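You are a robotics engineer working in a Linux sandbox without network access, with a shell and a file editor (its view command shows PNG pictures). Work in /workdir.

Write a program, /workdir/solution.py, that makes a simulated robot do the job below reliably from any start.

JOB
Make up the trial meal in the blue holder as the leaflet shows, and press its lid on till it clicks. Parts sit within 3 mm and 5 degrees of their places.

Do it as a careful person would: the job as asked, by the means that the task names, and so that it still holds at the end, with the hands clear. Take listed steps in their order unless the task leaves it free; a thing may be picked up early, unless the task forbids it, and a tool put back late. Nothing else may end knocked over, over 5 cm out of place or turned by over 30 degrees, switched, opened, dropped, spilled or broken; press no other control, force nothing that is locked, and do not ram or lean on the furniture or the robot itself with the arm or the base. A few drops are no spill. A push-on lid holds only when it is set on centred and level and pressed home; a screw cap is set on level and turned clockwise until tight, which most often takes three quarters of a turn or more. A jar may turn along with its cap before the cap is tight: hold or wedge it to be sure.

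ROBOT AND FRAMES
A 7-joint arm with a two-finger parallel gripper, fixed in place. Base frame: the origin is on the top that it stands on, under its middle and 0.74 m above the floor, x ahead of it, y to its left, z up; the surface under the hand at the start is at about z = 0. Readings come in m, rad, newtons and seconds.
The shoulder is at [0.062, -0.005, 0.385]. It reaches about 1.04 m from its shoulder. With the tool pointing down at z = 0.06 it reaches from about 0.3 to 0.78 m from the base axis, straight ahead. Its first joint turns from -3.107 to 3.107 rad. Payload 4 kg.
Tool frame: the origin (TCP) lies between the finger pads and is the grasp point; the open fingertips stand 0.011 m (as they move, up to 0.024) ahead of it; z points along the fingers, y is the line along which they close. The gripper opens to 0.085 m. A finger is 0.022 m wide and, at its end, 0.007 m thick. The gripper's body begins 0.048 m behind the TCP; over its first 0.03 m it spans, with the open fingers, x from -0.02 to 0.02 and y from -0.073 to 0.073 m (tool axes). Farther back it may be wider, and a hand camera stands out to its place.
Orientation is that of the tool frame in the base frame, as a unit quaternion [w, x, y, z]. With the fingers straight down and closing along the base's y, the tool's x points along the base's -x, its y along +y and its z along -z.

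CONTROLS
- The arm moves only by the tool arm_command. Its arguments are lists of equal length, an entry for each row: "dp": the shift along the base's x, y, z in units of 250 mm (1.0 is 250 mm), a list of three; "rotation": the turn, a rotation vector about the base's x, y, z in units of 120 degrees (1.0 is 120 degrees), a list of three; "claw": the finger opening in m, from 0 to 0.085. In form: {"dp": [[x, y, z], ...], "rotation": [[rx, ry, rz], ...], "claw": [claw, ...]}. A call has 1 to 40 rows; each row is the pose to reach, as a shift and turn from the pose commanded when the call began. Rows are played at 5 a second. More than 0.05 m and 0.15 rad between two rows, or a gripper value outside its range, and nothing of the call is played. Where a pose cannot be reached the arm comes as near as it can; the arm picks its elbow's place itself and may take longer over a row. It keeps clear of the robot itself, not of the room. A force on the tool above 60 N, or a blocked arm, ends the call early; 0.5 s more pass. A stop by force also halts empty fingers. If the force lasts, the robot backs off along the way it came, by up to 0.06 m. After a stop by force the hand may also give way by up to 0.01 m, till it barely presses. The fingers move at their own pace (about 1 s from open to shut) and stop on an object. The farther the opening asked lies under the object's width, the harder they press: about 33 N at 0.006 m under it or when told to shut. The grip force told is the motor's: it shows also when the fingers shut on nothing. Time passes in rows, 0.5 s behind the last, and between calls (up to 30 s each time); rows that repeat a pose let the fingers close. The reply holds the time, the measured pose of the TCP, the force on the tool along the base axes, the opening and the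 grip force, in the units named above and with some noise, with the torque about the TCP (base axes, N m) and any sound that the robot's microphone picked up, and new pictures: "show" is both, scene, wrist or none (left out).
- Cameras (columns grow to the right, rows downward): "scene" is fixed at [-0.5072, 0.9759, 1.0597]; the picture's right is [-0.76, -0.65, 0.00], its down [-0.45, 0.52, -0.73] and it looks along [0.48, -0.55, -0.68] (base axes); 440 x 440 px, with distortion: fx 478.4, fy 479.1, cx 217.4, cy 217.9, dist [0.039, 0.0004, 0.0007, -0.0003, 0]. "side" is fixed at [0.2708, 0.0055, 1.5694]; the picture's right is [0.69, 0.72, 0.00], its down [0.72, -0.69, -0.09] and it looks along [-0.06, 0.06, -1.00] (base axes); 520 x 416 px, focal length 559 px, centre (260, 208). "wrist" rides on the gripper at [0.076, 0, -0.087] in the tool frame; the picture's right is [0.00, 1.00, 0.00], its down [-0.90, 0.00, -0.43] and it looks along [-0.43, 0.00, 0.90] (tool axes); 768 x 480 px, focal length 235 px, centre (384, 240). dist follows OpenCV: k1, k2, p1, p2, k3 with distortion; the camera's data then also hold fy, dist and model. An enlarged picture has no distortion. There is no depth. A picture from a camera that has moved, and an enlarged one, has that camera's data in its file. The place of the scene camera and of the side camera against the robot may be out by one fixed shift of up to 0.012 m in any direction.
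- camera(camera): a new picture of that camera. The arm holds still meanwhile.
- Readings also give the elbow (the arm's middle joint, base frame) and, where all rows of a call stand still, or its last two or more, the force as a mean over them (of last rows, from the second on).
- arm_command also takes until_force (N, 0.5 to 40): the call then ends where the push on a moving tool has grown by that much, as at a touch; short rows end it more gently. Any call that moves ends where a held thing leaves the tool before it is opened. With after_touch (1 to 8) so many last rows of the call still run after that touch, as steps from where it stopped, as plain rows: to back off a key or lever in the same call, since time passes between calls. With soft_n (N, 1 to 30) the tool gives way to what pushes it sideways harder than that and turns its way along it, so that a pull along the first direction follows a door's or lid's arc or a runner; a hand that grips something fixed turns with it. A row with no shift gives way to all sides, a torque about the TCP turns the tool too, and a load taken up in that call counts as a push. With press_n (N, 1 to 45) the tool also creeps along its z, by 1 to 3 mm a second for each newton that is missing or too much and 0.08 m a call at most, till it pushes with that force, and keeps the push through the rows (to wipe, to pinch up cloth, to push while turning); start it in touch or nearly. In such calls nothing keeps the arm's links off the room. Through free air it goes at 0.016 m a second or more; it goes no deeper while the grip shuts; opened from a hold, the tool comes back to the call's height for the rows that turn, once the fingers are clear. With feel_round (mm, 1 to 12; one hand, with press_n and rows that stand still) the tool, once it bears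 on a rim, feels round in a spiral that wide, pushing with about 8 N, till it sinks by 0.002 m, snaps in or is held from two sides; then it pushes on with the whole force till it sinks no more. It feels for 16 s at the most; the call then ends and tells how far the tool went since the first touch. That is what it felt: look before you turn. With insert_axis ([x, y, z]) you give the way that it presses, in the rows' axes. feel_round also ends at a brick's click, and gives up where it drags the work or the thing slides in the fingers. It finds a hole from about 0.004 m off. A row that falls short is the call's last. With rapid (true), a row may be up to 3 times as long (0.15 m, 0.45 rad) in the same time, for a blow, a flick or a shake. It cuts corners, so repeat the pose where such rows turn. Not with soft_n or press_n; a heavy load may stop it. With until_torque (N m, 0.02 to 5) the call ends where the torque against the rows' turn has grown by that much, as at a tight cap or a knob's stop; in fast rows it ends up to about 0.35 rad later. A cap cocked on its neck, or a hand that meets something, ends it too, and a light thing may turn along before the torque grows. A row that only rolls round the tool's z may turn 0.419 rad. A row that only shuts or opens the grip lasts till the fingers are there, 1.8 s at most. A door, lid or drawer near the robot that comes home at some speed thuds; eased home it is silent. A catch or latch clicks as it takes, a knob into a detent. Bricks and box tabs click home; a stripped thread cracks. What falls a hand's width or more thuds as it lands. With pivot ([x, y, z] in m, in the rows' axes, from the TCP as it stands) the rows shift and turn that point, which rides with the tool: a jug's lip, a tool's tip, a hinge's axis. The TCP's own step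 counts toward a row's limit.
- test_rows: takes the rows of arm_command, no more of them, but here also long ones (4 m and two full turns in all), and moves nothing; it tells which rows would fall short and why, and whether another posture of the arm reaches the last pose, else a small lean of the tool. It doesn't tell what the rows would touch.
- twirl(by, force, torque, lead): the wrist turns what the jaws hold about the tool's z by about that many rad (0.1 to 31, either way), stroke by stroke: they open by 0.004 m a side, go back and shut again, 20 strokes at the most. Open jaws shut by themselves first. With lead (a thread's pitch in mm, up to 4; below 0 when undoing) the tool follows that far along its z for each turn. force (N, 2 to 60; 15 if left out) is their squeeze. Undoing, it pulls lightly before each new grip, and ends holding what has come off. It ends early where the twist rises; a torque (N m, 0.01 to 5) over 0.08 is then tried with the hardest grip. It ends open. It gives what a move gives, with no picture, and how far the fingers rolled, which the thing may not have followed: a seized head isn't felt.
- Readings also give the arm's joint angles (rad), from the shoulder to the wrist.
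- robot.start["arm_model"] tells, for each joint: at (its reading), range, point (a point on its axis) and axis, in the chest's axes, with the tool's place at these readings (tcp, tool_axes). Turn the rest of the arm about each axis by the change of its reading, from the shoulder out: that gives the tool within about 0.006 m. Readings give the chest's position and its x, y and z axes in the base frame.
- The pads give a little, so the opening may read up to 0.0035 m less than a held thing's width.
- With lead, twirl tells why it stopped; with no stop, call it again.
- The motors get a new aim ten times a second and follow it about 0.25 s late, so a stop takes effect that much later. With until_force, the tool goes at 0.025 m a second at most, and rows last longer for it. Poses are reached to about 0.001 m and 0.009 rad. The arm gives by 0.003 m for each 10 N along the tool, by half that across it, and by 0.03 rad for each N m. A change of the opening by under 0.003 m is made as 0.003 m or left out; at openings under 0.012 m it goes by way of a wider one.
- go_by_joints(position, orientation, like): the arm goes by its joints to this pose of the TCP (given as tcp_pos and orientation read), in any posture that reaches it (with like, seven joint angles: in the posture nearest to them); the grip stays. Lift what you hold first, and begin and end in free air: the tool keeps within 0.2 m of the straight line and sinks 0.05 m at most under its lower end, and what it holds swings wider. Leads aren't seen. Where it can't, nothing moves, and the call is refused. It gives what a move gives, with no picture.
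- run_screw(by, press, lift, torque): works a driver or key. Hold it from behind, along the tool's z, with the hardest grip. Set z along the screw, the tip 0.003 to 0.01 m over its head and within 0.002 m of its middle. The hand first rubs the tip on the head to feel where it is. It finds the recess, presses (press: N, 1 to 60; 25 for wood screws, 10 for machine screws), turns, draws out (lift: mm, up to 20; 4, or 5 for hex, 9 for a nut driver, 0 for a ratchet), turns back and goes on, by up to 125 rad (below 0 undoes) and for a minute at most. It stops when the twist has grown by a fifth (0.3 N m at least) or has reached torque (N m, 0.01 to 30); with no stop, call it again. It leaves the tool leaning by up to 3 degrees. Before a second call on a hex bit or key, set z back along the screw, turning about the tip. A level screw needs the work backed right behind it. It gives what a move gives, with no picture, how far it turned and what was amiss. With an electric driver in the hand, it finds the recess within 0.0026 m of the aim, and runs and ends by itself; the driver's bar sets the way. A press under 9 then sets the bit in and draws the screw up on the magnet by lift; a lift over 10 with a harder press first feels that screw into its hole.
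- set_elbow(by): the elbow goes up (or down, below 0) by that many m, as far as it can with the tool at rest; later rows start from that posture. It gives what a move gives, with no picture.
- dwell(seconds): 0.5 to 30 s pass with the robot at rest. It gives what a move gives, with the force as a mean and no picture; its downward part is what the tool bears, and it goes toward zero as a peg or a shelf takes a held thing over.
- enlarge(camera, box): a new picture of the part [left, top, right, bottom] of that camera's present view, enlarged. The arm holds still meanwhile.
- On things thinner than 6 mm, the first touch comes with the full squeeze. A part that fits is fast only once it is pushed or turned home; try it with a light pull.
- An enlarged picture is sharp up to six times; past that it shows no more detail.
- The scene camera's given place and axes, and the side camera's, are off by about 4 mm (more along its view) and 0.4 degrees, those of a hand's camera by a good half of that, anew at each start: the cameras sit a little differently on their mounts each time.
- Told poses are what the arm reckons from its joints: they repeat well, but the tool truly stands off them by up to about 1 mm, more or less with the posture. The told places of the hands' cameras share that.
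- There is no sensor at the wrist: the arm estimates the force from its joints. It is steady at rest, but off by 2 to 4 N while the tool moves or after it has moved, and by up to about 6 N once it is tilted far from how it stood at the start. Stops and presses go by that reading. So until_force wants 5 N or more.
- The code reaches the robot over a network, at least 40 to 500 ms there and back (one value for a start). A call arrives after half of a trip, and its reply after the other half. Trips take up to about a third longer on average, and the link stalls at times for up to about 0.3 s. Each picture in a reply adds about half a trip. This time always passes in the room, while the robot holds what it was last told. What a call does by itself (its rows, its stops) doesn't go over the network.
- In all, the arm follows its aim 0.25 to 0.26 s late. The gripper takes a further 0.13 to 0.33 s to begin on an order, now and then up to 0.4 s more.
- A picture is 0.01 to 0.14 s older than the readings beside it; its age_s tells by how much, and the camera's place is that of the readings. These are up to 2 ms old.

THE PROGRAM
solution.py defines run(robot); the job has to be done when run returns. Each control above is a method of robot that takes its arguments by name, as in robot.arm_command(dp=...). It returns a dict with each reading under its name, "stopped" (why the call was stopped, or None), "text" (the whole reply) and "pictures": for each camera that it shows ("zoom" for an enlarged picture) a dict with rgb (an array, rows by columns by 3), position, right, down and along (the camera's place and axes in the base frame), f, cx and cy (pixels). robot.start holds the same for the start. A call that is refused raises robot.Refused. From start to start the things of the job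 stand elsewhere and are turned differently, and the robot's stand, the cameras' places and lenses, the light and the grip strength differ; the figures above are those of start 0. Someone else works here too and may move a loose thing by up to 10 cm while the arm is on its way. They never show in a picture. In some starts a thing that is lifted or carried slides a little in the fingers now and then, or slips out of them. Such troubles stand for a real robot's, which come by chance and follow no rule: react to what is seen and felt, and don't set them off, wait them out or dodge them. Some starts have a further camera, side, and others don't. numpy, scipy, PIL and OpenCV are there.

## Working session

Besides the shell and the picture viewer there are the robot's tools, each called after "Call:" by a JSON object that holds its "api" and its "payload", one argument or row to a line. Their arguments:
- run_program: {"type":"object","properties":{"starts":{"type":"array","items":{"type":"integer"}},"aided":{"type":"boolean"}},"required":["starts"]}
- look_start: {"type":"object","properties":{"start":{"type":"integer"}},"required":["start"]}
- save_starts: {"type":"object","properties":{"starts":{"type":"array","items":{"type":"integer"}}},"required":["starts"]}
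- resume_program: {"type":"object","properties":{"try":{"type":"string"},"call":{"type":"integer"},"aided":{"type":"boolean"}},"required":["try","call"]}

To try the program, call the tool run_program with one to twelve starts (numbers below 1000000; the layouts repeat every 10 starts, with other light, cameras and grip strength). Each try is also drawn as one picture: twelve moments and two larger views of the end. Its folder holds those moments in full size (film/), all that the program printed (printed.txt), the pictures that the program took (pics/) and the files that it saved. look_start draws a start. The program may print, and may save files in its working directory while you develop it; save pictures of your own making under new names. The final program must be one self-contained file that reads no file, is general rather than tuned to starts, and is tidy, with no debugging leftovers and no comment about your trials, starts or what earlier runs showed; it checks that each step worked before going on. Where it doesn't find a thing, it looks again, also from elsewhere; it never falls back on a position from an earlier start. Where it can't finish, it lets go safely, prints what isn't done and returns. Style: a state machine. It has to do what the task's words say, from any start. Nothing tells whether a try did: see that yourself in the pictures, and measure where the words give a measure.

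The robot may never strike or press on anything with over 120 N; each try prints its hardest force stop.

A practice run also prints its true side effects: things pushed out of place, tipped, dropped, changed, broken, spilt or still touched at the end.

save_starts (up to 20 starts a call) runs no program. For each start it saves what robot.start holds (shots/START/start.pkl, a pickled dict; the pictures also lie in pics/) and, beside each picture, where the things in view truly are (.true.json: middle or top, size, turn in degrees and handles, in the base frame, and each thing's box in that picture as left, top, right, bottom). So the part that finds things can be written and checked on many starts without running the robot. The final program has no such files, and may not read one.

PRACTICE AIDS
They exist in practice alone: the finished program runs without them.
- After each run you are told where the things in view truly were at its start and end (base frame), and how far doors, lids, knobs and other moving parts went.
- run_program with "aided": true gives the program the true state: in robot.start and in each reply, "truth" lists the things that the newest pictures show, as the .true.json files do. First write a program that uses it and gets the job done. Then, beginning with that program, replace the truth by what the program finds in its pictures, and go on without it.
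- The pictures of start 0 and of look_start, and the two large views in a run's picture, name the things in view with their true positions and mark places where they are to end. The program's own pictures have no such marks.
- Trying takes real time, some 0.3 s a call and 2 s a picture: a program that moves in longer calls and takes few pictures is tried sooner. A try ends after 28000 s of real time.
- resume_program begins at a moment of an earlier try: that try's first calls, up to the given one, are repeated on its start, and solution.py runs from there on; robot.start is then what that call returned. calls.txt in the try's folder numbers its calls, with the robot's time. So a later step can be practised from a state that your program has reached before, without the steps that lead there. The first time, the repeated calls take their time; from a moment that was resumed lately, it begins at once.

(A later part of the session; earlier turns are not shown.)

```bash
kill -- -$(cat /tmp/bash_jobs.1000/fa178b83919c/pid); cd /workdir; cat src/3_vision.py src/4_find.py
```

```text
# ------------------------------------------------------------------------------------- vision

CAMERA_AT = np.array([0.0757, 0.0, -0.087])
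CAMERA_AXES = np.array([[0, 1, 0], [-0.9027, 0, -0.4302], [-0.4302, 0, 0.9027]])
CAMERA_FOCAL, CAMERA_SIZE = 235.2, np.array([768, 480])
FINGERTIPS = np.array([0.0096, 0.0, 0.0237])    # front edge of the shut fingers, in tool axes
FINGER_ROW = 265    # the fingers show only below this row of the hand camera's picture


class Camera:
    """What is known of the hand camera: its error of mounting and its colour cast."""

    def __init__(self, start):
        told = np.array(start["pictures"]["wrist"]["position"])
        self.shift = told - start["tcp_pos"] - rotation_of(start) @ CAMERA_AT
        self.error = np.zeros(6)
        self.white = np.ones(3, np.float32)


class View:
    """A picture of the hand camera, with the means to go between it and the room."""

    def __init__(self, picture, camera):
        self.camera, self.rgb = camera, picture["rgb"].astype(np.float32)
        self.focal, self.centre = picture["f"], np.array([picture["cx"], picture["cy"]])
        self.told_axes = Rotation.from_matrix(
            [picture["right"], picture["down"], picture["along"]]).as_matrix()
        self.told_eye = np.array(picture["position"]) - camera.shift
        self.tool_axes = self.told_axes.T @ CAMERA_AXES
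        self.tcp = self.told_eye - self.tool_axes @ CAMERA_AT
        self.signals = {}

    @property
    def eye(self):
        return self.told_eye + self.camera.error[:3] @ self.told_axes

    @property
    def axes(self):
        return Rotation.from_rotvec(self.camera.error[3:]).as_matrix() @ self.told_axes

    def pixels(self, points):
        ahead = (points - self.eye) @ self.axes.T
        return self.centre + self.focal * ahead[..., :2] / ahead[..., 2:].clip(1e-3)

    def signal(self, name):
        """A picture in which one kind of surface is high, whatever the light."""
        if name not in self.signals:
            white = self.camera.white
            balanced = np.minimum(self.rgb / white, 250 / white.max())
            r, g, b = cv2.split(cv2.GaussianBlur(balanced, (0, 0), 0.8))
            total = r + g + b + 30
            self.signals[name] = {
                "red": lambda: ((r - np.maximum(g, b)) - (g - b).clip(0) / 4).clip(0) / total,
                "green": lambda: (g - np.maximum(r, b)).clip(0) / total,
                "blue": lambda: np.minimum(b - g, 2 * (g - r)).clip(0) / total,
                "cream": lambda: 3 * ((np.minimum(r, g) - b) / total).clip(-0.01, 0.03),
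                "tint": lambda: (np.maximum(np.maximum(r, g), b) * 3 + 30) / total - 1,
                "light": lambda: np.log(np.minimum(np.minimum(r, g), b) + 20),
                "line": lambda: np.log(total),
                "grain": lambda: grain_of(np.log(total + 30)),
                "colour": lambda: np.log(cv2.merge([r, g, b]) + 20),
                "dark": lambda: 1 - np.maximum(np.maximum(r, g), b).clip(45) / 255,
            }[name]()
        return self.signals[name]

    def read(self, name, pixels):
        """A signal at these pixels; NaN outside the picture."""
        at = (pixels - 0.5).clip(-9, 9999).astype(np.float32).reshape(-1, pixels.shape[-2], 2)
        values = cv2.remap(self.signal(name), at, None, cv2.INTER_LINEAR,
                           borderMode=cv2.BORDER_CONSTANT, borderValue=(np.nan,) * 3)
        return values.reshape(pixels.shape[:-1] + values.shape[2:])

    def sample(self, name, points):
        return self.read(name, self.pixels(points))


class Outline:
    """The edge points found in a view near the silhouette of a convex body."""

    def __init__(self, view, body, signal, reach, usable=None):
        self.view = view
        self.scale = view.focal / ((body.mean(0) - view.eye) @ view.axes[2])
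        seen = view.pixels(body)
        hull = cv2.convexHull(seen.astype(np.float32), returnPoints=False)[:, 0]
        lengths = np.linalg.norm(seen[np.roll(hull, -1)] - seen[hull], axis=1)
        stations = (np.arange(120) + 0.5) / 120 * lengths.sum()
        side = np.searchsorted(lengths.cumsum(), stations)
        share = 1 - (lengths.cumsum()[side] - stations) / lengths[side]
        self.first, self.second = hull[side], np.roll(hull, -1)[side]
        points = body[self.first] + share[:, None] * (body[self.second] - body[self.first])
        along, outward = self.directions(seen)

        steps = np.linspace(-reach, reach, 49) * self.scale
        band = np.linspace(-0.5, 0.5, 5) * min(lengths.sum() / 120, 0.005 * self.scale)
        comb = (view.pixels(points)[:, None, None] + band[:, None, None] * along[:, None, None]
                + steps[:, None] * outward[:, None, None])
        profile = np.atleast_3d(view.read(signal, comb).mean(1))
        keep = np.isfinite(profile).all((1, 2)) & (True if usable is None else usable(view, points))
        millimetre = 0.001 * self.scale / (steps[1] - steps[0])
        fall = -ndimage.gaussian_filter1d(np.nan_to_num(profile), max(1.0, 0.4 * millimetre),
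                                          axis=1, order=1, mode="nearest")
        fall = (np.abs(fall) if signal == "colour" else fall).sum(2)
        if signal == "line":    # clear plastic shows as a band that may be light or dark
            fall = ndimage.gaussian_filter1d(np.sqrt(np.abs(fall)), 2 * millimetre, mode="constant")
        rows, peak = np.arange(len(fall)), fall.argmax(1).clip(1, len(steps) - 2)
        before, at, after = (fall[rows, peak + k] for k in (-1, 0, 1))
        fine = (0.5 * (before - after) / np.minimum(before - 2 * at + after, -1e-9)).clip(-1, 1)
        found = comb[rows, 2, peak] + (fine * (steps[1] - steps[0]))[:, None] * outward
        self.sought = keep.sum()
        keep &= at > 0.2 * np.median(at[keep] if keep.any() else at).clip(1e-5)
        self.found, self.first, self.second = found[keep], self.first[keep], self.second[keep]

    def directions(self, seen):
        along = seen[self.second] - seen[self.first]
        along /= np.linalg.norm(along, axis=1, keepdims=True) + 1e-9
        return along, np.stack([along[:, 1], -along[:, 0]], 1)

    def misfit(self, body):
        """How far outside the body's silhouette each edge point lies."""
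        seen = self.view.pixels(body)
        return ((self.found - seen[self.first]) * self.directions(seen)[1]).sum(1) / self.scale


def fit_body(views, shape, guess, stages, rough=0.0005, prior=None, usable=None):
    """Fit the parameters of shape(parameters) to its silhouettes in the views.

    Each stage seeks the edges anew, in a signal and within a reach.  prior(parameters) may give further
    misfits, in standard deviations.  Returns the parameters and, for the worst view, the share
    of the silhouette that lies on edges.
    """
    values = np.array(guess, float)

    def misfits(trial):
        body = shape(trial)
        return np.concatenate([outline.misfit(body) / rough for outline in outlines]
                              + [prior(trial) if prior else [], (trial - guess) / 0.02])

    for signal, reach in stages:
        outlines = [Outline(view, shape(values), signal, reach, usable) for view in views]
        count = sum(len(outline.found) for outline in outlines)
        if count < 15:
            return values, 0.0
        for tolerance in np.geomspace(max(1.0, reach / rough), 1.0, 6):
            now = misfits(values)
            slopes = np.array([misfits(values + step) - now
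                               for step in np.eye(len(values)) * 1e-5]).T / 1e-5
            weights = np.ones(len(now))
            weights[:count] = 1 / (1 + (now[:count] / (2 * tolerance)) ** 2)
            values = values - np.linalg.lstsq(slopes * weights[:, None], now * weights)[0]
    body = shape(values)
    return values, min((np.abs(outline.misfit(body)) < 2.5 * rough).sum() / max(outline.sought, 15)
                       for outline in outlines)


class Plan:
    """Views laid on one level grid, as a map of a part of the table."""

    def __init__(self, views, place, half, cell, blinds=()):
        u, v = (np.arange(-h, h + cell / 2, cell) for h in half)
        self.points = put(np.stack(np.broadcast_arrays(u, v[:, None], 0.0), -1), place)
        self.views, self.place, self.half, self.cell = views, place, np.array(half), cell
        self.pixels = []
        for view in views:
            pixels = view.pixels(self.points)
            for blind in blinds:
                shadow = self.cells(view.eye + (blind - view.eye) * (
                    (view.eye[2] - place[2]) / (view.eye[2] - blind[:, 2:]).clip(0.02)))
                mask = np.zeros(pixels.shape[:2], np.uint8)
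                cv2.fillConvexPoly(mask, cv2.convexHull(shadow.astype(np.int32)), 1)
                pixels[mask > 0] = -9
            self.pixels.append(pixels)

    def cells(self, points):
        return (local(points, self.place)[..., :2] + self.half) / self.cell

    def layers(self, name):
        return np.array([view.read(name, pixels) for view, pixels in zip(self.views, self.pixels)])

    def map(self, name):
        return median(self.layers(name))

    def spots(self, layer, radius):
        """How much a disc at each cell stands over nearly all of its surroundings."""
        size = radius / self.cell
        smooth = ndimage.uniform_filter(np.nan_to_num(layer), max(1, round(size / 3)))
        smooth[np.isnan(layer)] = np.nan

        def round_about(distance, count):
            shifts = rings((distance, 0), count=count)
            return np.sort([cv2.warpAffine(smooth, np.array([[1, 0, x], [0, 1, y]]),
                                           smooth.shape[::-1], flags=cv2.INTER_NEAREST,
                                           borderValue=np.nan) for x, y, _ in shifts], axis=0)

        inside, outside = round_about(0.6 * size, 8), round_about(1.55 * size, 12)
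        return inside[1:].mean(0) * 0.5 + inside[1] * 0.5 - outside[8]


def grain_of(picture):
    """High where a picture is covered with thin dark lines, as rice is from close by."""
    lines = cv2.morphologyEx(picture, cv2.MORPH_BLACKHAT, np.ones((5, 5)))
    lines = cv2.GaussianBlur(lines.clip(0, 0.06), (0, 0), 2).clip(0.006, 0.022)
    for operation, size in ((cv2.MORPH_CLOSE, 15), (cv2.MORPH_OPEN, 21)):
        lines = cv2.morphologyEx(lines, operation,
                                 cv2.getStructuringElement(cv2.MORPH_ELLIPSE, (size, size)))
    return 8 * (lines - 0.006)


def median(layers):
    """Median over the first axis that passes over NaN, and is NaN where all are."""
    ordered, count = np.sort(layers, axis=0), np.isfinite(layers).sum(0, keepdims=True)
    middle = [np.take_along_axis(ordered, k.clip(0), 0)[0] for k in ((count - 1) // 2, count // 2)]
    return (middle[0] + middle[1]) / 2


def rotation_of(reading):
    return Rotation.from_quat(np.roll(reading["orientation"], -1)).as_matrix()


# ------------------------------------------------------------------------------ finding things

def white_of(views):
    """The camera's colour cast, from the nearly grey surfaces in the views."""
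    rgb = np.concatenate([view.rgb[::6, ::6].reshape(-1, 3) for view in views])
    rgb = rgb[(rgb.min(1) > 50) & (rgb.max(1) < 235) & (rgb.min(1) > 0.7 * rgb.max(1))]
    return np.median(rgb / rgb.mean(1, keepdims=True), axis=0)


def find_slab(plan, mask, body):
    """Place of the patch of the mask that is most like the body seen from above, or None."""
    mask = cv2.morphologyEx(mask.astype(np.uint8), cv2.MORPH_OPEN, np.ones((3, 3)))
    count, labels, stats, _ = cv2.connectedComponentsWithStats(mask)
    size, best = 2 * body[:, :2].max(0), (0.07, None)
    for label in range(1, count):
        if stats[label, cv2.CC_STAT_AREA] * plan.cell ** 2 > 0.4 * size.prod():
            cells = plan.points[labels == label][:, :2].astype(np.float32)
            (x, y), (a, b), degrees = cv2.minAreaRect(cells)
            miss = np.abs([max(a, b), min(a, b)] - size).sum()
            if miss < best[0]:
                best = (miss, np.array([x, y, 0, np.radians(degrees + 90 * (b > a))]))
    return best[1]


def fit_flat(views, body, place, signal, reaches, rough=0.0005, usable=None):
    """Refine x, y and yaw of a level thing; returns its place and how well it fits."""
    def place_at(values):
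        return np.array([values[0], values[1], place[2], values[2] * 10])

    values, fit = fit_body(views, lambda trial: put(body, place_at(trial)),
                           [place[0], place[1], place[3] / 10],
                           [(signal, reach) for reach in reaches], rough, usable=usable)
    return place_at(values), fit


def find_fingertips(view):
    """The pixel at which the slit between the shut fingers meets their front edge."""
    picture = cv2.GaussianBlur(np.log(view.rgb + 20), (0, 0), 1.5)
    x, y = view.pixels(view.tcp + view.tool_axes @ FINGERTIPS).astype(int)
    pad = int(0.04 * view.focal)
    slit = np.median(picture[y + 2 * pad:y + 3 * pad, x - 2 * pad:x + 2 * pad].sum(2), axis=0)
    x += ndimage.gaussian_filter1d(slit, pad / 8, order=2, mode="nearest").argmax() - 2 * pad
    steps = np.abs(np.diff(picture[y - 2 * pad:y + 2 * pad, x - pad:x + pad], axis=0)).sum(2)
    return np.array([x + 0.5, y + np.percentile(steps, 25, axis=1).argmax() - 2 * pad + 1])


def fit_holder(views, fingers, place):
    """The holder's place and how well it fits; sets the camera's error of mounting with it."""
    camera, seen = fingers.camera, find_fingertips(fingers)

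    def shape(values):
        camera.error = values[3:] * [1, 1, 1, 2, 2, 2]
        return put(HOLDER, [values[0], values[1], 0, values[2] * 10])

    def prior(values):
        tips = fingers.pixels(fingers.tcp + fingers.tool_axes @ FINGERTIPS)
        return np.r_[values[3:] / 0.0025, np.arcsinh((tips - seen) / 4) * 12]

    values, fit = fit_body(views, shape, np.r_[place[:2], place[3] / 10, np.zeros(6)],
                           [("blue", reach) for reach in (0.018, 0.008, 0.003, 0.002)], prior=prior)
    return np.array([values[0], values[1], 0, values[2] * 10]), fit


def leaflet_face(place, margin=0.0):
    """Corners of the leaflet's board, whose place is the middle of its lower edge."""
    slope = np.array([0, np.sin(LEAFLET_LEAN), np.cos(LEAFLET_LEAN)])
    side = np.array([LEAFLET_WIDTH / 2 + margin, 0, 0])
    return put([i * side + k * slope for i in (-1, 1)
                for k in (-margin, LEAFLET_LENGTH + margin)], place)


def find_leaflet(views, holder):
    """Place of the leaning board behind the holder, from its print seen in stereo, or None."""
    plan = Plan(views, np.r_[put((0, 0.33, 0.13), holder), holder[3]], (0.45, 0.3), 0.0012)
    sift, marks = cv2.SIFT_create(), []
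    for view, layer in zip(views, plan.layers("line")):
        keys, looks = sift.detectAndCompute(np.nan_to_num(np.exp(layer) / 3.2).astype(np.uint8), None)
        if len(keys) > 1:
            columns, rows = np.round([key.pt for key in keys]).astype(int).T
            marks.append((view.eye, plan.points[rows, columns] - view.eye, looks))
    cloud = [np.empty((0, 3))]
    for (eye_a, rays_a, looks_a), (eye_b, rays_b, looks_b) in itertools.combinations(marks, 2):
        pairs = [(m.queryIdx, m.trainIdx) for m, n in cv2.BFMatcher().knnMatch(looks_a, looks_b, 2)
                 if m.distance < 0.85 * n.distance]
        if pairs:
            a, b = rays_a[np.array(pairs)[:, 0]], rays_b[np.array(pairs)[:, 1]]
            normal = np.cross(a, b)
            square = (normal ** 2).sum(1) + 1e-12
            met = eye_a + a * ((np.cross(eye_b - eye_a, b) * normal).sum(1) / square)[:, None]
            gap = np.abs(normal @ (eye_b - eye_a)) / np.sqrt(square)
            cloud.append(met[(gap < 0.004) & (met[:, 2] > 0.02) & (met[:, 2] < 0.28)])
    cloud, support, place = np.concatenate(cloud), 11, None
    for yaw in holder[3] + np.radians(np.arange(-45, 46)):
        u, v, z = (cloud @ turn(yaw)).T
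        v = v - z * np.tan(LEAFLET_LEAN)
        together = np.abs(v - v[:, None]) < 0.005
        if together.sum(1).max(initial=0) > support:
            on_board = together[together.sum(1).argmax()]
            support = on_board.sum()
            middle = np.percentile(u[on_board], [6, 94]).mean()
            place = np.r_[turn(yaw) @ [middle, np.median(v[on_board]), 0], yaw]
    if place is None:
        return None
    # The board's side edges lie where its white falls off to the table on both sides.
    offsets = np.arange(-0.12, 0.12, 0.002)
    heights = np.linspace(0.01, 0.12, 12)[:, None] * [0, np.tan(LEAFLET_LEAN), 1]

    def strip(u):
        points = put(heights + (offsets + u)[:, None, None] * [1, 0, 0], place)
        return np.array([view.sample("light", points) for view in views])

    steps = [median(np.moveaxis(strip(side * (LEAFLET_WIDTH / 2 - 0.004))
                                - strip(side * (LEAFLET_WIDTH / 2 + 0.004)), 1, -1
                                ).reshape(-1, len(offsets))) for side in (-1, 1)]
    match = ndimage.gaussian_filter1d(np.nan_to_num(steps).clip(-0.2, 0.2).sum(0), 1)
    return np.r_[put((offsets[match.argmax()], 0, 0), place), place[3]]


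def tray_way_round(views, place):
    """The tray's place with its yaw turned so that the dividers lie where they show."""
    def edges(yaw):
        total = 0.0
        for (u0, u1), (v0, v1) in DIVIDERS[1:]:
            lengthwise = u1 - u0 > v1 - v0
            along = np.linspace(-0.035, 0.035, 30)[:, None, None] * [lengthwise, not lengthwise, 0]
            across = np.linspace(-0.004, 0.004, 17)[:, None] * [not lengthwise, lengthwise, 0]
            points = put(along + across + [(u0 + u1) / 2, (v0 + v1) / 2, DIVIDER_TOP - 0.001],
                         np.r_[place[:3], yaw])
            for view in views:
                total += np.nansum(np.abs(median(np.diff(view.sample("line", points)))))
        return total

    return np.r_[place[:3], max(place[3], wrap(place[3] + np.pi), key=edges)]


def plain_table(plan):
    return (plan.map("tint") < 0.15) & (plan.map("dark") < 0.8)


def find_lid(plan):
    """Place of the faint rectangle of the lid's rim on the plain parts of a plan, or None."""
    layers, plain = plan.layers("line"), plain_table(plan)
    half, best = (LID[:, :2].max(0) - 0.001) / plan.cell, (0.0, None)
    slopes = [np.gradient(layers, axis=axis) for axis in (2, 1)]
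    tensor = np.dstack([np.nan_to_num(median(a * b / (slopes[0] ** 2 + slopes[1] ** 2 + 2e-4)))
                        for a, b in itertools.combinations_with_replacement(slopes, 2)])
    tensor = cv2.GaussianBlur(tensor, (0, 0), 0.002 / plan.cell)
    side = int(np.hypot(*plain.shape))
    stack = np.dstack([tensor[..., 0] - tensor[..., 2], 2 * tensor[..., 1], plain]).astype(np.float32)
    for yaw in np.radians(np.arange(0, 180, 2.0)):
        back = np.c_[turn(yaw)[:2, :2], plan.half / plan.cell - turn(yaw)[:2, :2].sum(1) * side / 2]
        turned = cv2.warpAffine(stack, back, (side, side), flags=cv2.WARP_INVERSE_MAP + 1)
        crosswise = turned[..., 0] * np.float32(np.cos(2 * yaw)) + turned[..., 1] * np.float32(np.sin(2 * yaw))
        length, width = (1.9 * half).astype(int)
        ends, sides = cv2.blur(crosswise, (1, width)), cv2.blur(-crosswise, (length, 1))
        four = [np.roll(ends, round(k * half[0]), 1) for k in (-1, 1)] \
            + [np.roll(sides, round(k * half[1]), 0) for k in (-1, 1)]
        score = np.prod(np.clip(four, 0.003, None), axis=0) ** 0.25
        score *= cv2.blur(turned[..., 2], (length, width)) > 0.8
        row, column = np.unravel_index(score.argmax(), score.shape)
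        if score.max() > best[0]:
            centre = (back @ [column, row, 1]) * plan.cell - plan.half
            best = (score.max(), np.r_[put(np.r_[centre, 0], plan.place)[:2], 0, plan.place[3] + yaw])
    return best[1]


def find_mats(plan):
    """The strongly coloured boards that parts lie on, as obstacles."""
    coloured = (plan.map("tint") > 0.25) & ~(plan.map("blue") > 0.06)
    coloured = cv2.morphologyEx(coloured.astype(np.uint8), cv2.MORPH_CLOSE, np.ones((3, 3)))
    wider_than_food = np.ones((round(0.04 / plan.cell),) * 2)
    count, labels, stats, _ = cv2.connectedComponentsWithStats(
        cv2.morphologyEx(coloured, cv2.MORPH_OPEN, wider_than_food))
    mats = []
    for label in range(1, count):
        (x, y), (a, b), degrees = cv2.minAreaRect(plan.points[labels == label][:, :2].astype(np.float32))
        if 0.09 < min(a, b) and max(a, b) < 0.32:
            mats.append(Solid((x, y, 0), (a / 2, b / 2, GROUND_LEVELS[-1] + 0.001),
                              turn(np.radians(degrees)), 0.003))
    return mats


def peaks_of(plan, scores, least):
    """Pieces at the peaks of each food's map of scores, the plainest first."""
    peaks, pieces = [], []
    for food, score in scores.items():
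        score = cv2.GaussianBlur(np.nan_to_num(score), (0, 0), 0.002 / plan.cell)
        highest = ndimage.maximum_filter(score, round(food.radius / plan.cell))
        peaks += [Piece(food, plan.points[row, column] * [1, 1, 0], score[row, column])
                  for row, column in np.argwhere((score == highest) & (score > least))]
    for peak in sorted(peaks, key=lambda peak: -peak.score):
        if all(apart(peak.foot, other.foot) > 0.7 * (peak.food.radius + other.food.radius)
               for other in pieces):
            pieces.append(peak)
            if peak.food is MEATBALL and redness(plan.views, peak.foot + UP * plan.place[2]) > 0.345:
                peak.food = GRAVY
    return pieces


def redness(views, point):
    """How strong the colour round a point is; gravy's is stronger than meat's."""
    ring = rings((0.004, 0), (0.008, 0), (0.011, 0), count=12) + point
    r, g, b = np.concatenate([np.exp(view.sample("colour", ring)) - 20 for view in views]).T
    return np.nanpercentile(np.r_[(r - b) / (r + g + b + 1), 0], 90)


def find_pieces(plan, close):
    """The portions of food that lie on the table.  From afar, rice shows only as a pale spot."""
    scores = {food: plan.spots(plan.map(food.signal), food.radius)
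              for food in (MEATBALL, PEAS) + (RICE,) * close}
    pieces = peaks_of(plan, scores, 0.03)
    if not close:
        pale = peaks_of(plan, {RICE: plan.spots(plan.map("cream"), 0.9 * RICE.radius)}, 0.015)
        pieces += [hint for hint in pale if all(apart(hint.foot, p.foot) > 0.03 for p in pieces)]
    return pieces


def find_contents(views, tray):
    """The portions of food that lie in the tray, close as they may be to one another."""
    plan = Plan(views, raised(tray, 0.022), np.add(TRAY_INSIDE, 0.012), 0.001)
    red, green = plan.map("red") > 0.06, plan.map("green") > 0.02
    pale = (plan.map("grain") > 0.03) & (plan.map("dark") < 0.7) & ~red & ~green
    scores = {}
    for food, mask in ((MEATBALL, red), (PEAS, green), (RICE, pale)):
        disc = cv2.getStructuringElement(cv2.MORPH_ELLIPSE, (round(2 * food.radius / plan.cell) | 1,) * 2)
        scores[food] = cv2.filter2D(mask * 1.0, -1, disc / disc.sum(), borderType=cv2.BORDER_CONSTANT)
    return [piece for piece in peaks_of(plan, scores, 0.65)
            if (np.abs(local(piece.foot, tray)[:2]) < TRAY_INSIDE).all()]


def body_of(food, foot, tilt=(0, 0)):
    middle = UP * food.height / 2
    return Rotation.from_rotvec([*tilt, 0]).apply(food.body - middle) + middle + foot


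def stages_for(food):
    return [(food.signal, 0.009), (food.signal, 0.004), ("colour", 0.002)]


def fit_piece(views, food, foot, level=None, stages=None):
    """A portion fitted to its silhouettes, upright on a level or, with none given, lying freely."""
    stages = stages or stages_for(food)
    if level is not None:
        values, fit = fit_body(views, lambda xy: food.body + np.r_[xy, level], foot[:2], stages)
        return Piece(food, np.r_[values, level], fit)
    values, fit = fit_body(views, lambda v: body_of(food, v[:3], v[3:] * 50), np.r_[foot, 0, 0],
                           stages, prior=lambda v: v[3:] / 0.002)
    return Piece(food, values[:3], fit, tuple(values[3:] * 50 * (food is not MEATBALL)))
```

```bash
cd /workdir; cat src/5_motion.py src/6_plan.py
```

```text
# ------------------------------------------------------------------------------------- motion

SHOULDER = np.array([0.06, 0.0, 0.385])
UPPER_ARM, FOREARM, HAND_LENGTH = 0.4208, 0.3143, 0.3095
OPEN, PAD_GIVE = 0.085, 0.000145     # widest opening; how far the pads give for each newton
STAND = corners((0.11, 0.17, 0.07), (0.11, 0.17, 0.10)) + [0.01, 0.04, 0]
ROBOT = [Solid((0.01, 0.04, 0.085), (0.11, 0.17, 0.021), radius=0.006),     # plate of the stand
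         Solid((0.01, 0.0, 0.0), (0, 0, 0.07), radius=0.115),               # its pedestal
         Solid((0.06, 0.0, 0.2), (0, 0, 0.25), radius=0.07),                # the arm's foot
         Solid((-0.045, 0.175, 0.5), (0, 0, 0.4), radius=0.045)]            # the mast


class Trouble(Exception):
    """A step did not go as it should."""


def tip(width):
    """How far the fingertips stand ahead of the TCP at this opening."""
    return np.sqrt(0.05715 ** 2 - (width / 2 - 0.006) ** 2) - 0.03315


def hand_balls(width):
    """Balls (x, y, z, radius) in tool axes that stand for the hand at this opening."""
    pad, end = width / 2, tip(width)
    finger = [(x, pad + y, end - z, 0.0) for x in np.linspace(-0.011, 0.011, 7)
              for y, z in ((0, 0), (0.0065, 0), (0.0132, 0.010), (0.0132, 0.020))]
    side = finger + [(0, pad + 0.008, end - 0.028, 0.012), (0, pad + 0.020, end - 0.046, 0.016),
                     (0, pad / 2 + 0.036, -0.052, 0.020), (0, 0.050, -0.076, 0.022),
                     (0, 0.018, -0.068, 0.022), (0.045, 0.022, -0.157, 0.038)]
    middle = [(0, 0, -0.112, 0.042), (-0.030, 0, -0.102, 0.030), (0.082, 0, -0.092, 0.021),
              (0.066, 0, -0.120, 0.028), (0, 0, -0.17, 0.05), (0, 0, -0.23, 0.05),
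              (0, 0, -0.30, 0.058)]
    return np.array(side + [(x, -y, z, r) for x, y, z, r in side] + middle)


def hand_axes(poses):
    """The tool's axes, as columns, at these poses."""
    heading, lean = np.asarray(poses)[..., 3], np.asarray(poses)[..., 4]
    ch, sh, cl, sl = np.cos(heading), np.sin(heading), np.cos(lean), np.sin(lean)
    rows = ((ch * cl, sh, -ch * sl), (sh * cl, -ch, -sh * sl), (-sl, 0 * sl, -cl))
    return np.stack([np.stack(row, -1) for row in rows], -2)


def polar(poses):
    """Poses as bearing and distance from the arm's axis, height, roll against the bearing, lean."""
    x, y, z, heading, lean = np.moveaxis(np.asarray(poses), -1, 0)
    bearing = np.arctan2(y, x - SHOULDER[0])
    return np.stack([bearing, np.hypot(y, x - SHOULDER[0]), z, wrap(heading - bearing), lean], -1)


def unpolar(states):
    bearing, distance, z, roll, lean = np.moveaxis(np.asarray(states), -1, 0)
    return np.stack([SHOULDER[0] + distance * np.cos(bearing), distance * np.sin(bearing), z,
                     bearing + roll, lean], -1)


def poses_with(tool_point, targets, headings, leans):
    """All poses, for the given headings and leans, that bring a tool point to a target."""
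    targets = np.reshape(targets, (-1, 3))
    which, heading, lean = (a.ravel() for a in np.meshgrid(range(len(targets)), headings, leans))
    poses = np.c_[targets[which], heading, lean]
    poses[:, :3] -= hand_axes(poses) @ tool_point
    return poses


def posture(poses):
    """Joint angles for these poses with the elbow upright (rough, where the hand leans aside)."""
    fingers = hand_axes(poses)[..., 2]
    x, y, z = np.moveaxis(poses[..., :3] - HAND_LENGTH * fingers - SHOULDER, -1, 0)
    bearing, span = np.arctan2(y, x), np.sqrt(x * x + y * y + z * z)
    elbow = np.arccos(((span ** 2 - UPPER_ARM ** 2 - FOREARM ** 2)
                       / (2 * UPPER_ARM * FOREARM)).clip(-1, 1))
    shoulder = np.arccos(z / span) - np.arctan2(FOREARM * np.sin(elbow),
                                                UPPER_ARM + FOREARM * np.cos(elbow))
    outward = fingers[..., 0] * np.cos(bearing) + fingers[..., 1] * np.sin(bearing)
    wrist = np.pi / 2 + np.arctan2(-fingers[..., 2], outward) - shoulder - elbow
    zero = 0 * bearing
    return np.stack([bearing, shoulder, zero, elbow, zero, wrist, wrap(poses[..., 3] - bearing)], -1)


def reachable(poses, spare=0.0):
    """Whether the arm gets to these poses, with so many radians to spare at its joints."""
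    _, _, _, elbow, _, wrist, roll = np.moveaxis(posture(poses), -1, 0)
    return ((elbow > 0.22 + 2 * spare) & (elbow < 2.51 - spare) & (np.abs(wrist) < 2.0 - spare)
            & (np.maximum(np.abs(roll), np.abs(polar(poses)[..., 3])) < 2.8 - spare))


def clearance(poses, balls, solids):
    """Least distance of the balls, riding with the tool, from the table and the solids."""
    points = poses[..., None, :3] + balls[:, :3] @ np.swapaxes(hand_axes(poses), -1, -2)
    gaps = points[..., 2] - balls[:, 3]
    lowest = gaps.reshape(-1, len(balls)).min(0)
    for solid in solids:
        low = lowest < solid.top + 0.02
        gaps[..., low] = np.minimum(gaps[..., low],
                                    solid.distance(points[..., low, :]) - balls[low, 3])
    return gaps.min(-1)


def rows_through(stations, step=0.036):
    """Poses a row apart along polar stations, with a gentle start and stop."""
    stations = np.array(stations)
    legs = np.diff(stations, axis=0)
    sweep = legs[:, 0] * np.maximum(stations[1:, 1], stations[:-1, 1])
    shifts = np.linalg.norm([sweep, legs[:, 1], legs[:, 2]], axis=0) / step
    turns = np.maximum(np.hypot(legs[:, 0] + legs[:, 3], legs[:, 4]), np.abs(legs[:, 0])) / 0.125
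    marks = np.r_[0, np.cumsum(np.maximum(shifts, turns) + 1e-6)]
    count = np.arange(1, np.ceil(marks[-1]) + 3)
    pace = np.minimum(np.minimum(count, count[::-1]) / 3 + 0.1, 1).cumsum()
    return unpolar(np.array([np.interp(pace / pace[-1] * marks[-1], marks, column)
                             for column in stations.T]).T)


def route(start, goal, balls, solids):
    """Rows of the shortest way found from start to goal that keeps the balls off the solids."""
    a, b = polar(start), polar(goal)
    needed = min(0.004, clearance(np.array([start, goal]), balls, solids).min() - 0.001)
    ways = [[a, b]]
    for distance, rise in itertools.product((None, 0.3, 0.38, 0.48), (0, 0.05, 0.12, 0.22, 0.32)):
        def via(state, roll=None):
            return np.array([state[0], distance or state[1], max(state[2], min(a[2], b[2]) + rise),
                             state[3] if roll is None else roll, state[4]])

        ways += [[a, via(a), b], [a, via(b), b], [a, via((a + b) / 2), b], [a, via(a), via(b), b],
                 [a, via(a, b[3]), b], [a, via(b, a[3]), b], [a, via(a), via(b, a[3]), via(b), b],
                 [a, via(a), via(a, b[3]), via(b), b]]
    for way in sorted(ways, key=lambda way: len(rows_through(way, 0.02))
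                      + 60 * max(state[2] for state in way) + len(way)):
        rows = rows_through(way, 0.015)
        if (reachable(rows) | ~reachable(start)).all() \
                and clearance(rows, balls, solids).min() >= needed:
            return rows_through(way)
    return None


class Arm:
    """Plays poses as rows, and keeps track of the pose that is commanded."""

    def __init__(self, robot):
        self.robot, self.claw, self.reading = robot, OPEN, robot.start
        self.stiffness, self.clicked = 4500.0, False    # of the grip, in N/m; whether a click was heard
        self.take_measured()

    def take_measured(self):
        self.at, self.axes = self.tcp, rotation_of(self.reading)

    @property
    def tcp(self):
        return np.array(self.reading["tcp_pos"])

    @property
    def pose(self):
        heading = np.arctan2(self.axes[0, 1], -self.axes[1, 1])
        return np.r_[self.at, heading, np.arcsin(-self.axes[2, 0])]

    @property
    def holds(self):
        return self.reading["grip_force"] > 1.0 and self.reading["gripper_width"] > 0.002

    def play(self, poses, **options):
        """Play the poses; returns why the robot stopped early, or None."""
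        poses, self.clicked = np.array(poses), False
        while len(poses):
            axes = hand_axes(poses[:40])
            turns = Rotation.from_matrix(axes @ self.axes.T).as_rotvec()
            count = np.r_[np.linalg.norm(turns, axis=1) > 2.8, True].argmax()
            self.reading = self.robot.arm_command(
                dp=((poses[:count, :3] - self.at) / 0.25).tolist(),
                rotation=(turns[:count] / np.radians(120)).tolist(),
                claw=[float(self.claw)] * count, **options)
            self.at, self.axes, poses = poses[count - 1, :3], axes[count - 1], poses[count:]
            self.clicked |= any(sound in str(self.reading.get("heard")) for sound in ("snap", "click"))
            if self.reading["stopped"] or "out of reach" in self.reading["text"]:
                self.take_measured()
                return self.reading["stopped"] or "out of reach"
        return None

    def follow(self, rows, exact=False):
        """Play rows through free air, and make sure that the hand has got to the last."""
        goal = rows[-1]
        for _ in range(3):
            stopped = self.play(list(rows) + [goal])
            if stopped:
                raise Trouble(stopped)
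            turned = Rotation.from_matrix(rotation_of(self.reading) @ self.axes.T).magnitude()
            miss = max(np.linalg.norm(self.tcp - self.at), turned / 15)
            if miss < (0.0006 if exact else 0.002):
                return
            self.play([goal])
            self.take_measured()
            rows = self.line(goal)
        if miss > 0.003:
            raise Trouble("the hand does not get to its pose")

    def line(self, goal, step=0.02):
        return rows_through([polar(self.pose), polar(goal)], step)

    def rise(self, by):
        self.follow(self.line(raised(self.pose, by)))

    def touch(self, goal, force=6.0, step=0.005):
        """Go to the goal slowly; returns whether the hand met something on the way."""
        start = self.pose
        count = int(np.linalg.norm(goal[:3] - start[:3]) / step) + 1
        change = np.r_[goal[:3] - start[:3], wrap(goal[3:] - start[3:])]
        stopped = self.play([start + change * k / count for k in range(1, count + 1)],
                            until_force=force)
        if stopped and "left the tool" in stopped:
            raise Trouble(stopped)
        return bool(stopped)

    def grip(self, width):
        """Drive the fingers to this opening; returns the opening and the force they then have."""
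        self.claw = width
        for _ in range(3):
            if not self.play([self.pose] * 3):
                break
        return self.reading["gripper_width"], self.reading["grip_force"]

    def hold(self, width, force):
        """Close on a thing of this width with about this force; returns whether it is held."""
        opening, force = self.grip(width - force * (1 / self.stiffness + PAD_GIVE))
        if not self.holds:
            opening, force = self.grip(self.claw - 0.003)
        if self.holds and opening - self.claw > 0.002:
            self.stiffness = force / (opening - self.claw)
        return self.holds

    def straighten(self):
        """Bring the elbow back upright, with the hand where it is."""
        pose = self.pose
        quaternion = np.roll(Rotation.from_matrix(hand_axes(pose)).as_quat(), 1)
        try:
            self.reading = self.robot.go_by_joints(position=pose[:3].tolist(),
                                                   orientation=quaternion.tolist(),
                                                   like=posture(pose).tolist())
        except self.robot.Refused:
            return
        self.take_measured()


# -------------------------------------------------------------------------------------- plans

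HEADINGS = np.radians(np.arange(0, 360, 15))
LEANS = np.radians([0, 4, 8, 12, 16, 20, 25, -6, -12, -18, -24])
FEW_LEANS = np.radians([0, 12, -12, 25, -24])
DROPS = np.r_[np.arange(0.0005, 0.016, 0.001), np.arange(0.017, 0.04, 0.003)]
LET_GO = 0.0035     # how much wider than a piece the fingers open to let it go
PUSH_COST = 11.0    # what speaks against putting a piece down beside its slot and pushing it there
# Ways to push, as opening, tool point, heading against the push, and lean: with the pad of one
# open finger, or with the edge of the shut fingers.
PUSHERS = ([(width, (0, side * width / 2, tip(width)), -side * np.pi / 2, lean)
            for lean in FEW_LEANS for width in (OPEN, 0.070) for side in (1, -1)]
           + [(0.0, (side * 0.011, 0, tip(0.0)), (side < 0) * np.pi, lean)
              for lean in FEW_LEANS for side in (1, -1) if side * lean <= 0])
DOUBTFUL = 0.027    # a piece that scored less may not be there


@dataclass
class Load:
    """What the hand holds."""
    body: np.ndarray    # its points in its own axes
    foot: np.ndarray    # the origin of these, in tool axes
    yaw: float = 0.0    # against the hand's heading
    lean: float = 0.0   # of the hand, at which it is level

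    @classmethod
    def taken(cls, body, place, pose):
        return cls(body, (place[:3] - pose[:3]) @ hand_axes(pose), place[3] - pose[3], pose[4])

    def slid(self, x, z=0.0, pitch=0.0):
        return replace(self, foot=self.foot + [x, 0, z], lean=self.lean + pitch)

    def points(self):
        """Its points in tool axes."""
        return self.body @ turn(self.yaw).T @ hand_axes([0, 0, 0, 0, self.lean]) + self.foot

    def balls(self):
        points = self.points()
        if len(points) < 16:
            points = np.concatenate([a + np.outer([0, 0.25, 0.5, 0.75], b - a)
                                     for a, b in zip(points, np.roll(points, 1, 0))])
        return np.pad(points[::len(points) // 49 + 1], ((0, 0), (0, 1)))

    def pose_for(self, place):
        """The hand's pose at which it stands level at this place."""
        return poses_with(self.foot, place[:3], [place[3] - self.yaw], [self.lean])[0]


def camera_pixels(poses, points):
    """Where the points show in the hand camera's whole picture at these poses."""
    ahead = ((points - poses[..., None, :3]) @ hand_axes(poses) - CAMERA_AT) @ CAMERA_AXES.T
    return CAMERA_SIZE / 2 + CAMERA_FOCAL * ahead[..., :2] / ahead[..., 2:].clip(1e-3)


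def strain(poses):
    """What speaks against poses for the arm's sake."""
    return 0.6 * np.abs(polar(poses)[..., 3]) + 2 * ~reachable(poses, 0.1)


@dataclass
class Scene:
    """What is known of the table, and the poses that can be chosen on it."""
    holder: np.ndarray = None
    leaflet: np.ndarray = None
    tray: np.ndarray = None
    lid: np.ndarray = None
    table: Plan = None
    mats: list = field(default_factory=list)
    loose: list = field(default_factory=list)       # pieces on the table
    inside: list = field(default_factory=list)      # pieces in the seated tray

    def solids(self, but=None):
        solids = ROBOT + self.mats + [piece.solid() for piece in self.loose + self.inside
                                      if piece is not but and piece.score > DOUBTFUL]
        for place, solids_of in ((self.holder, holder_solids), (self.leaflet, leaflet_solids),
                                 (self.tray, tray_solids), (self.lid, lid_solids)):
            if place is not None and place is not but:
                solids = solids + solids_of(place)
        return solids

    def near(self, point, but=None):
        return [solid for solid in self.solids(but)
                if solid.distance(point + np.outer([0, 0.15], UP)).min() < 0.15]

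    def blinds(self):
        """What hides parts of the table from above."""
        foot = rings((0.07, 0.1), (0.07, 0.3), count=8) + SHOULDER * [1, 1, 0]
        return [STAND, foot, leaflet_face(self.leaflet, 0.006)]

    def in_holder(self, piece):
        return (np.abs(local(piece.foot, self.holder)[:2]) < HOLDER[:, :2].max(0) - 0.005).all()

    def filling(self, food):
        """Each slot of a food, with the piece in the tray that belongs there or None."""
        frame = np.r_[(self.tray[:3] + raised(self.holder, HOLDER_FLOOR)[:3]) / 2, self.tray[3]]
        slots = put(np.c_[food.slots, [TRAY_FLOOR] * len(food.slots)], frame)
        pieces = [piece for piece in self.inside if piece.food is food]
        costs = [apart(slots, piece.foot).clip(0, 0.008) + 1e-5 * np.arange(len(slots))
                 for piece in pieces]
        owners = {k: pieces[i] for i, k in zip(*linear_sum_assignment(np.reshape(costs, (-1, len(slots)))))}
        return [(slot, owners.get(k)) for k, slot in enumerate(slots)]

    def has_room(self, piece, feet, overlap):
        """Whether a piece would be clear of all else on these feet, but for so much overlap."""
        girth = rings((piece.food.radius - overlap, piece.food.height / 2), count=16)
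        points = np.reshape(feet, (-1, 1, 3)) + girth
        return all(solid.distance(points).min() > 0 for solid in self.near(piece.foot, piece))

    def lies_flat(self, piece):
        """Whether a piece in the tray stands on its floor, and not on another or on a divider."""
        return piece.score > 0.45 and self.has_room(piece, piece.foot, 0.0045)

    def free_spot(self, radius, but=None):
        """A bare place on the table, in easy reach, for a thing of this radius."""
        plan = self.table
        room = cv2.distanceTransform(plain_table(plan).astype(np.uint8), cv2.DIST_L2, 5) * plan.cell
        spots = plan.points[::4, ::4][room[::4, ::4] > radius + 0.005] * [1, 1, 0]
        spots = spots[np.abs(apart(spots, SHOULDER) - 0.43) < 0.15]
        if len(spots) == 0:
            raise Trouble("there is no free spot on the table")
        gaps = np.min([solid.distance(spots + UP * 0.008) for solid in self.solids(but)], axis=0)
        return spots[(apart(spots, self.holder) - 20 * gaps.clip(None, radius + 0.035)).argmin()]

    def viewpoints(self, points, eye, now, balls):
        """Poses that have the points in the camera's sight, those with it nearest to eye first."""
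        shifts = np.r_[[0 * UP], rings((0.03, 0), (0.07, 0), (0.13, 0), count=8)]
        eyes = eye + shifts + np.multiply.outer([0, 0.04, 0.09, 0.16], UP)[:, None]
        poses = poses_with(CAMERA_AT, eyes, HEADINGS[::2], LEANS)
        poses = poses[reachable(poses, 0.08)]
        pixels = camera_pixels(poses, points)
        poses = poses[((pixels > 6) & (pixels < (CAMERA_SIZE[0] - 6, FINGER_ROW))).all((1, 2))]
        eyes = poses[:, :3] + hand_axes(poses) @ CAMERA_AT
        rolls = polar(poses)[:, 3]
        cost = (30 * np.linalg.norm((eyes - eye) * [1, 1, 0.5], axis=1) + np.abs(poses[:, 4])
                + 0.4 * np.abs(rolls) + 0.3 * np.abs(rolls - polar(now)[3])
                + 2 * (0.25 - posture(poses)[:, 1]).clip(0))
        solids, screens = self.solids(), ROBOT + leaflet_solids(self.leaflet)[:1]
        for k in np.argsort(cost)[:400]:
            sight = np.linspace(points.mean(0), eyes[k], 12)[2:]
            if min(screen.distance(sight).min() for screen in screens) > 0.012 \
                    and clearance(poses[k], balls, solids) > 0.015:
                yield poses[k]

    def release(self, piece, load, spot, drops=DROPS):
        """The best pose at which to let a piece go over a spot, and what speaks against it."""
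        feet = spot + np.outer(drops - load.body[:, 2].min(), UP)
        poses = poses_with(load.foot, feet, self.holder[3] + HEADINGS, [load.lean])
        poses = poses[reachable(poses) & reachable(raised(poses, 0.04))]
        if len(poses) == 0:
            return None, np.inf
        room = clearance(poses, hand_balls(2 * piece.food.radius + LET_GO), self.near(spot, piece))
        cost = (piece.food.bounce * (poses[:, 2] - poses[:, 2].min()) + strain(poses)
                + 300 * (0.003 - room).clip(0) + np.where(room > 0, 0, np.inf))
        return poses[cost.argmin()], cost.min()

    def push(self, piece, slot):
        """How to push a piece to its slot: first pose, last pose, opening; or None."""
        food, gap = piece.food, slot - piece.foot
        solids, best, least = self.near(piece.foot, piece), None, 600 * apart(slot, piece.foot) + 2
        for swerve in np.radians([0, 3, -3, 7, -7, 13, -13, 22, -22, 33, -33]):
            bearing = np.arctan2(gap[1], gap[0]) + swerve
            ahead, aside = turn(bearing).T[:2]
            way, miss = np.linspace(0, gap @ ahead, 6)[:, None] * ahead, 1000 * abs(gap @ aside)
            if miss > least or not self.has_room(piece, piece.foot + way[1:], 0.004):
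                continue
            way[0] = -0.002 * ahead
            pads = np.array([piece.foot - food.radius * ahead + shift * aside + UP * (food.height - bite)
                             for shift in (0, 0.003, -0.003) for bite in food.bites])
            for width, point, heading, lean in PUSHERS:
                paths = poses_with(point, pads, [bearing + heading], [lean])
                paths = paths[:, None] + np.pad(way, ((0, 0), (0, 2)))
                if miss + abs(lean) > least or not reachable(paths).all():
                    continue
                room = clearance(paths, hand_balls(width), solids).min(1)
                cost = (miss + abs(lean) + 0.1 * strain(paths).max(1) + 0.05 * np.arange(len(pads))
                        + 100 * (0.002 - room).clip(0) + np.where(room > 0, 0, np.inf))
                if cost.min() < least:
                    best, least = (*paths[cost.argmin(), [0, -1]], width), cost.min()
        return best

    def landing(self, piece, slot):
        """Where to let a piece go, over its slot or beside it, and what speaks against that."""
        food = piece.food
        scene = replace(self, inside=[other for other in self.inside if other is not piece])
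        grasps = poses_with((0, 0, tip(2 * food.radius)), UP * (food.height - food.bites[-1]), [0], FEW_LEANS)

        def against(spot, drops):
            return min(scene.release(piece, Load.taken(food.body, np.zeros(4), grasp), spot, drops)[1]
                       + 4 * abs(grasp[4]) for grasp in grasps)

        best, least = slot, against(slot, DROPS)
        for offset, quarter in itertools.product(np.arange(0.008, 0.027, 0.003), range(4)):
            spot = put((offset, 0, 0), np.r_[slot, self.tray[3] + quarter * np.pi / 2])
            if PUSH_COST < least and scene.has_room(Piece(food, spot), spot, 0.0025):
                cost = PUSH_COST + 100 * offset + against(spot, DROPS[:4])
                if cost < least and scene.push(Piece(food, spot), slot):
                    best, least = spot, cost
        return best, least - (best is not slot) * PUSH_COST

    def grasp(self, piece, spot, now):
        """The best way to take a piece that is to be let go over the spot: pose and opening."""
        food, width, best, least = piece.food, 2 * piece.food.radius, None, np.inf
        solids, headings = self.near(piece.foot, piece), self.holder[3] + HEADINGS
        if np.any(piece.tilt):      # the pads must come to its round side
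            headings = np.arctan2(*piece.tilt[::-1]) + np.add.outer([-1.57, 1.57], [-0.2, 0, 0.2]).ravel()
        for lean, bite in itertools.product(LEANS, food.bites):
            own = 4 * abs(lean) + 400 * (food.bites[0] - bite)
            tips = piece.foot + UP * (food.height - bite)
            grasps = poses_with((0, 0, tip(width)), tips, headings, [lean])
            grasps = grasps[reachable(grasps) & reachable(raised(grasps, 0.06))]
            if len(grasps) == 0 or own > least:
                continue
            own += self.release(piece, Load.taken(food.body, np.r_[piece.foot, 0], grasps[0]), spot)[1]
            for play in (0.016, 0.007):
                room = clearance(grasps, np.r_[hand_balls(width), hand_balls(width + play)], solids)
                cost = (min(own, 200) + 2 * (play < 0.01) + 200 * (0.005 - room).clip(0) + strain(grasps)
                        + 0.3 * np.abs(polar(grasps)[:, 3] - polar(now)[3]) + np.where(room > 0, 0, np.inf))
                if cost.min() < least:
                    best, least = (grasps[cost.argmin()], width + play), cost.min()
        return best

    def grasp_flat(self, body, place, grips, width, goals):
        """The best pose at which to take the tray or the lid, for one of the goals, or None.

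        Each grip is a point of it for the fingertips, and a heading in its axes.
        """
        solids, balls, best, least = self.solids(place), hand_balls(width + 0.02), None, np.inf
        for (*point, heading), lean, goal in itertools.product(grips, LEANS, goals):
            grasp = poses_with((0, 0, tip(width)), put(point, place), [place[3] + heading], [lean])[0]
            release = Load.taken(body, place, grasp).pose_for(goal)
            poses = np.array([grasp, release, raised(grasp, 0.06), raised(release, 0.05)])
            cost = strain(poses).sum() + 4 * abs(lean)
            if cost < least and reachable(poses).all() and clearance(poses, balls, solids).min() > 0:
                best, least = grasp, cost
        return best
```

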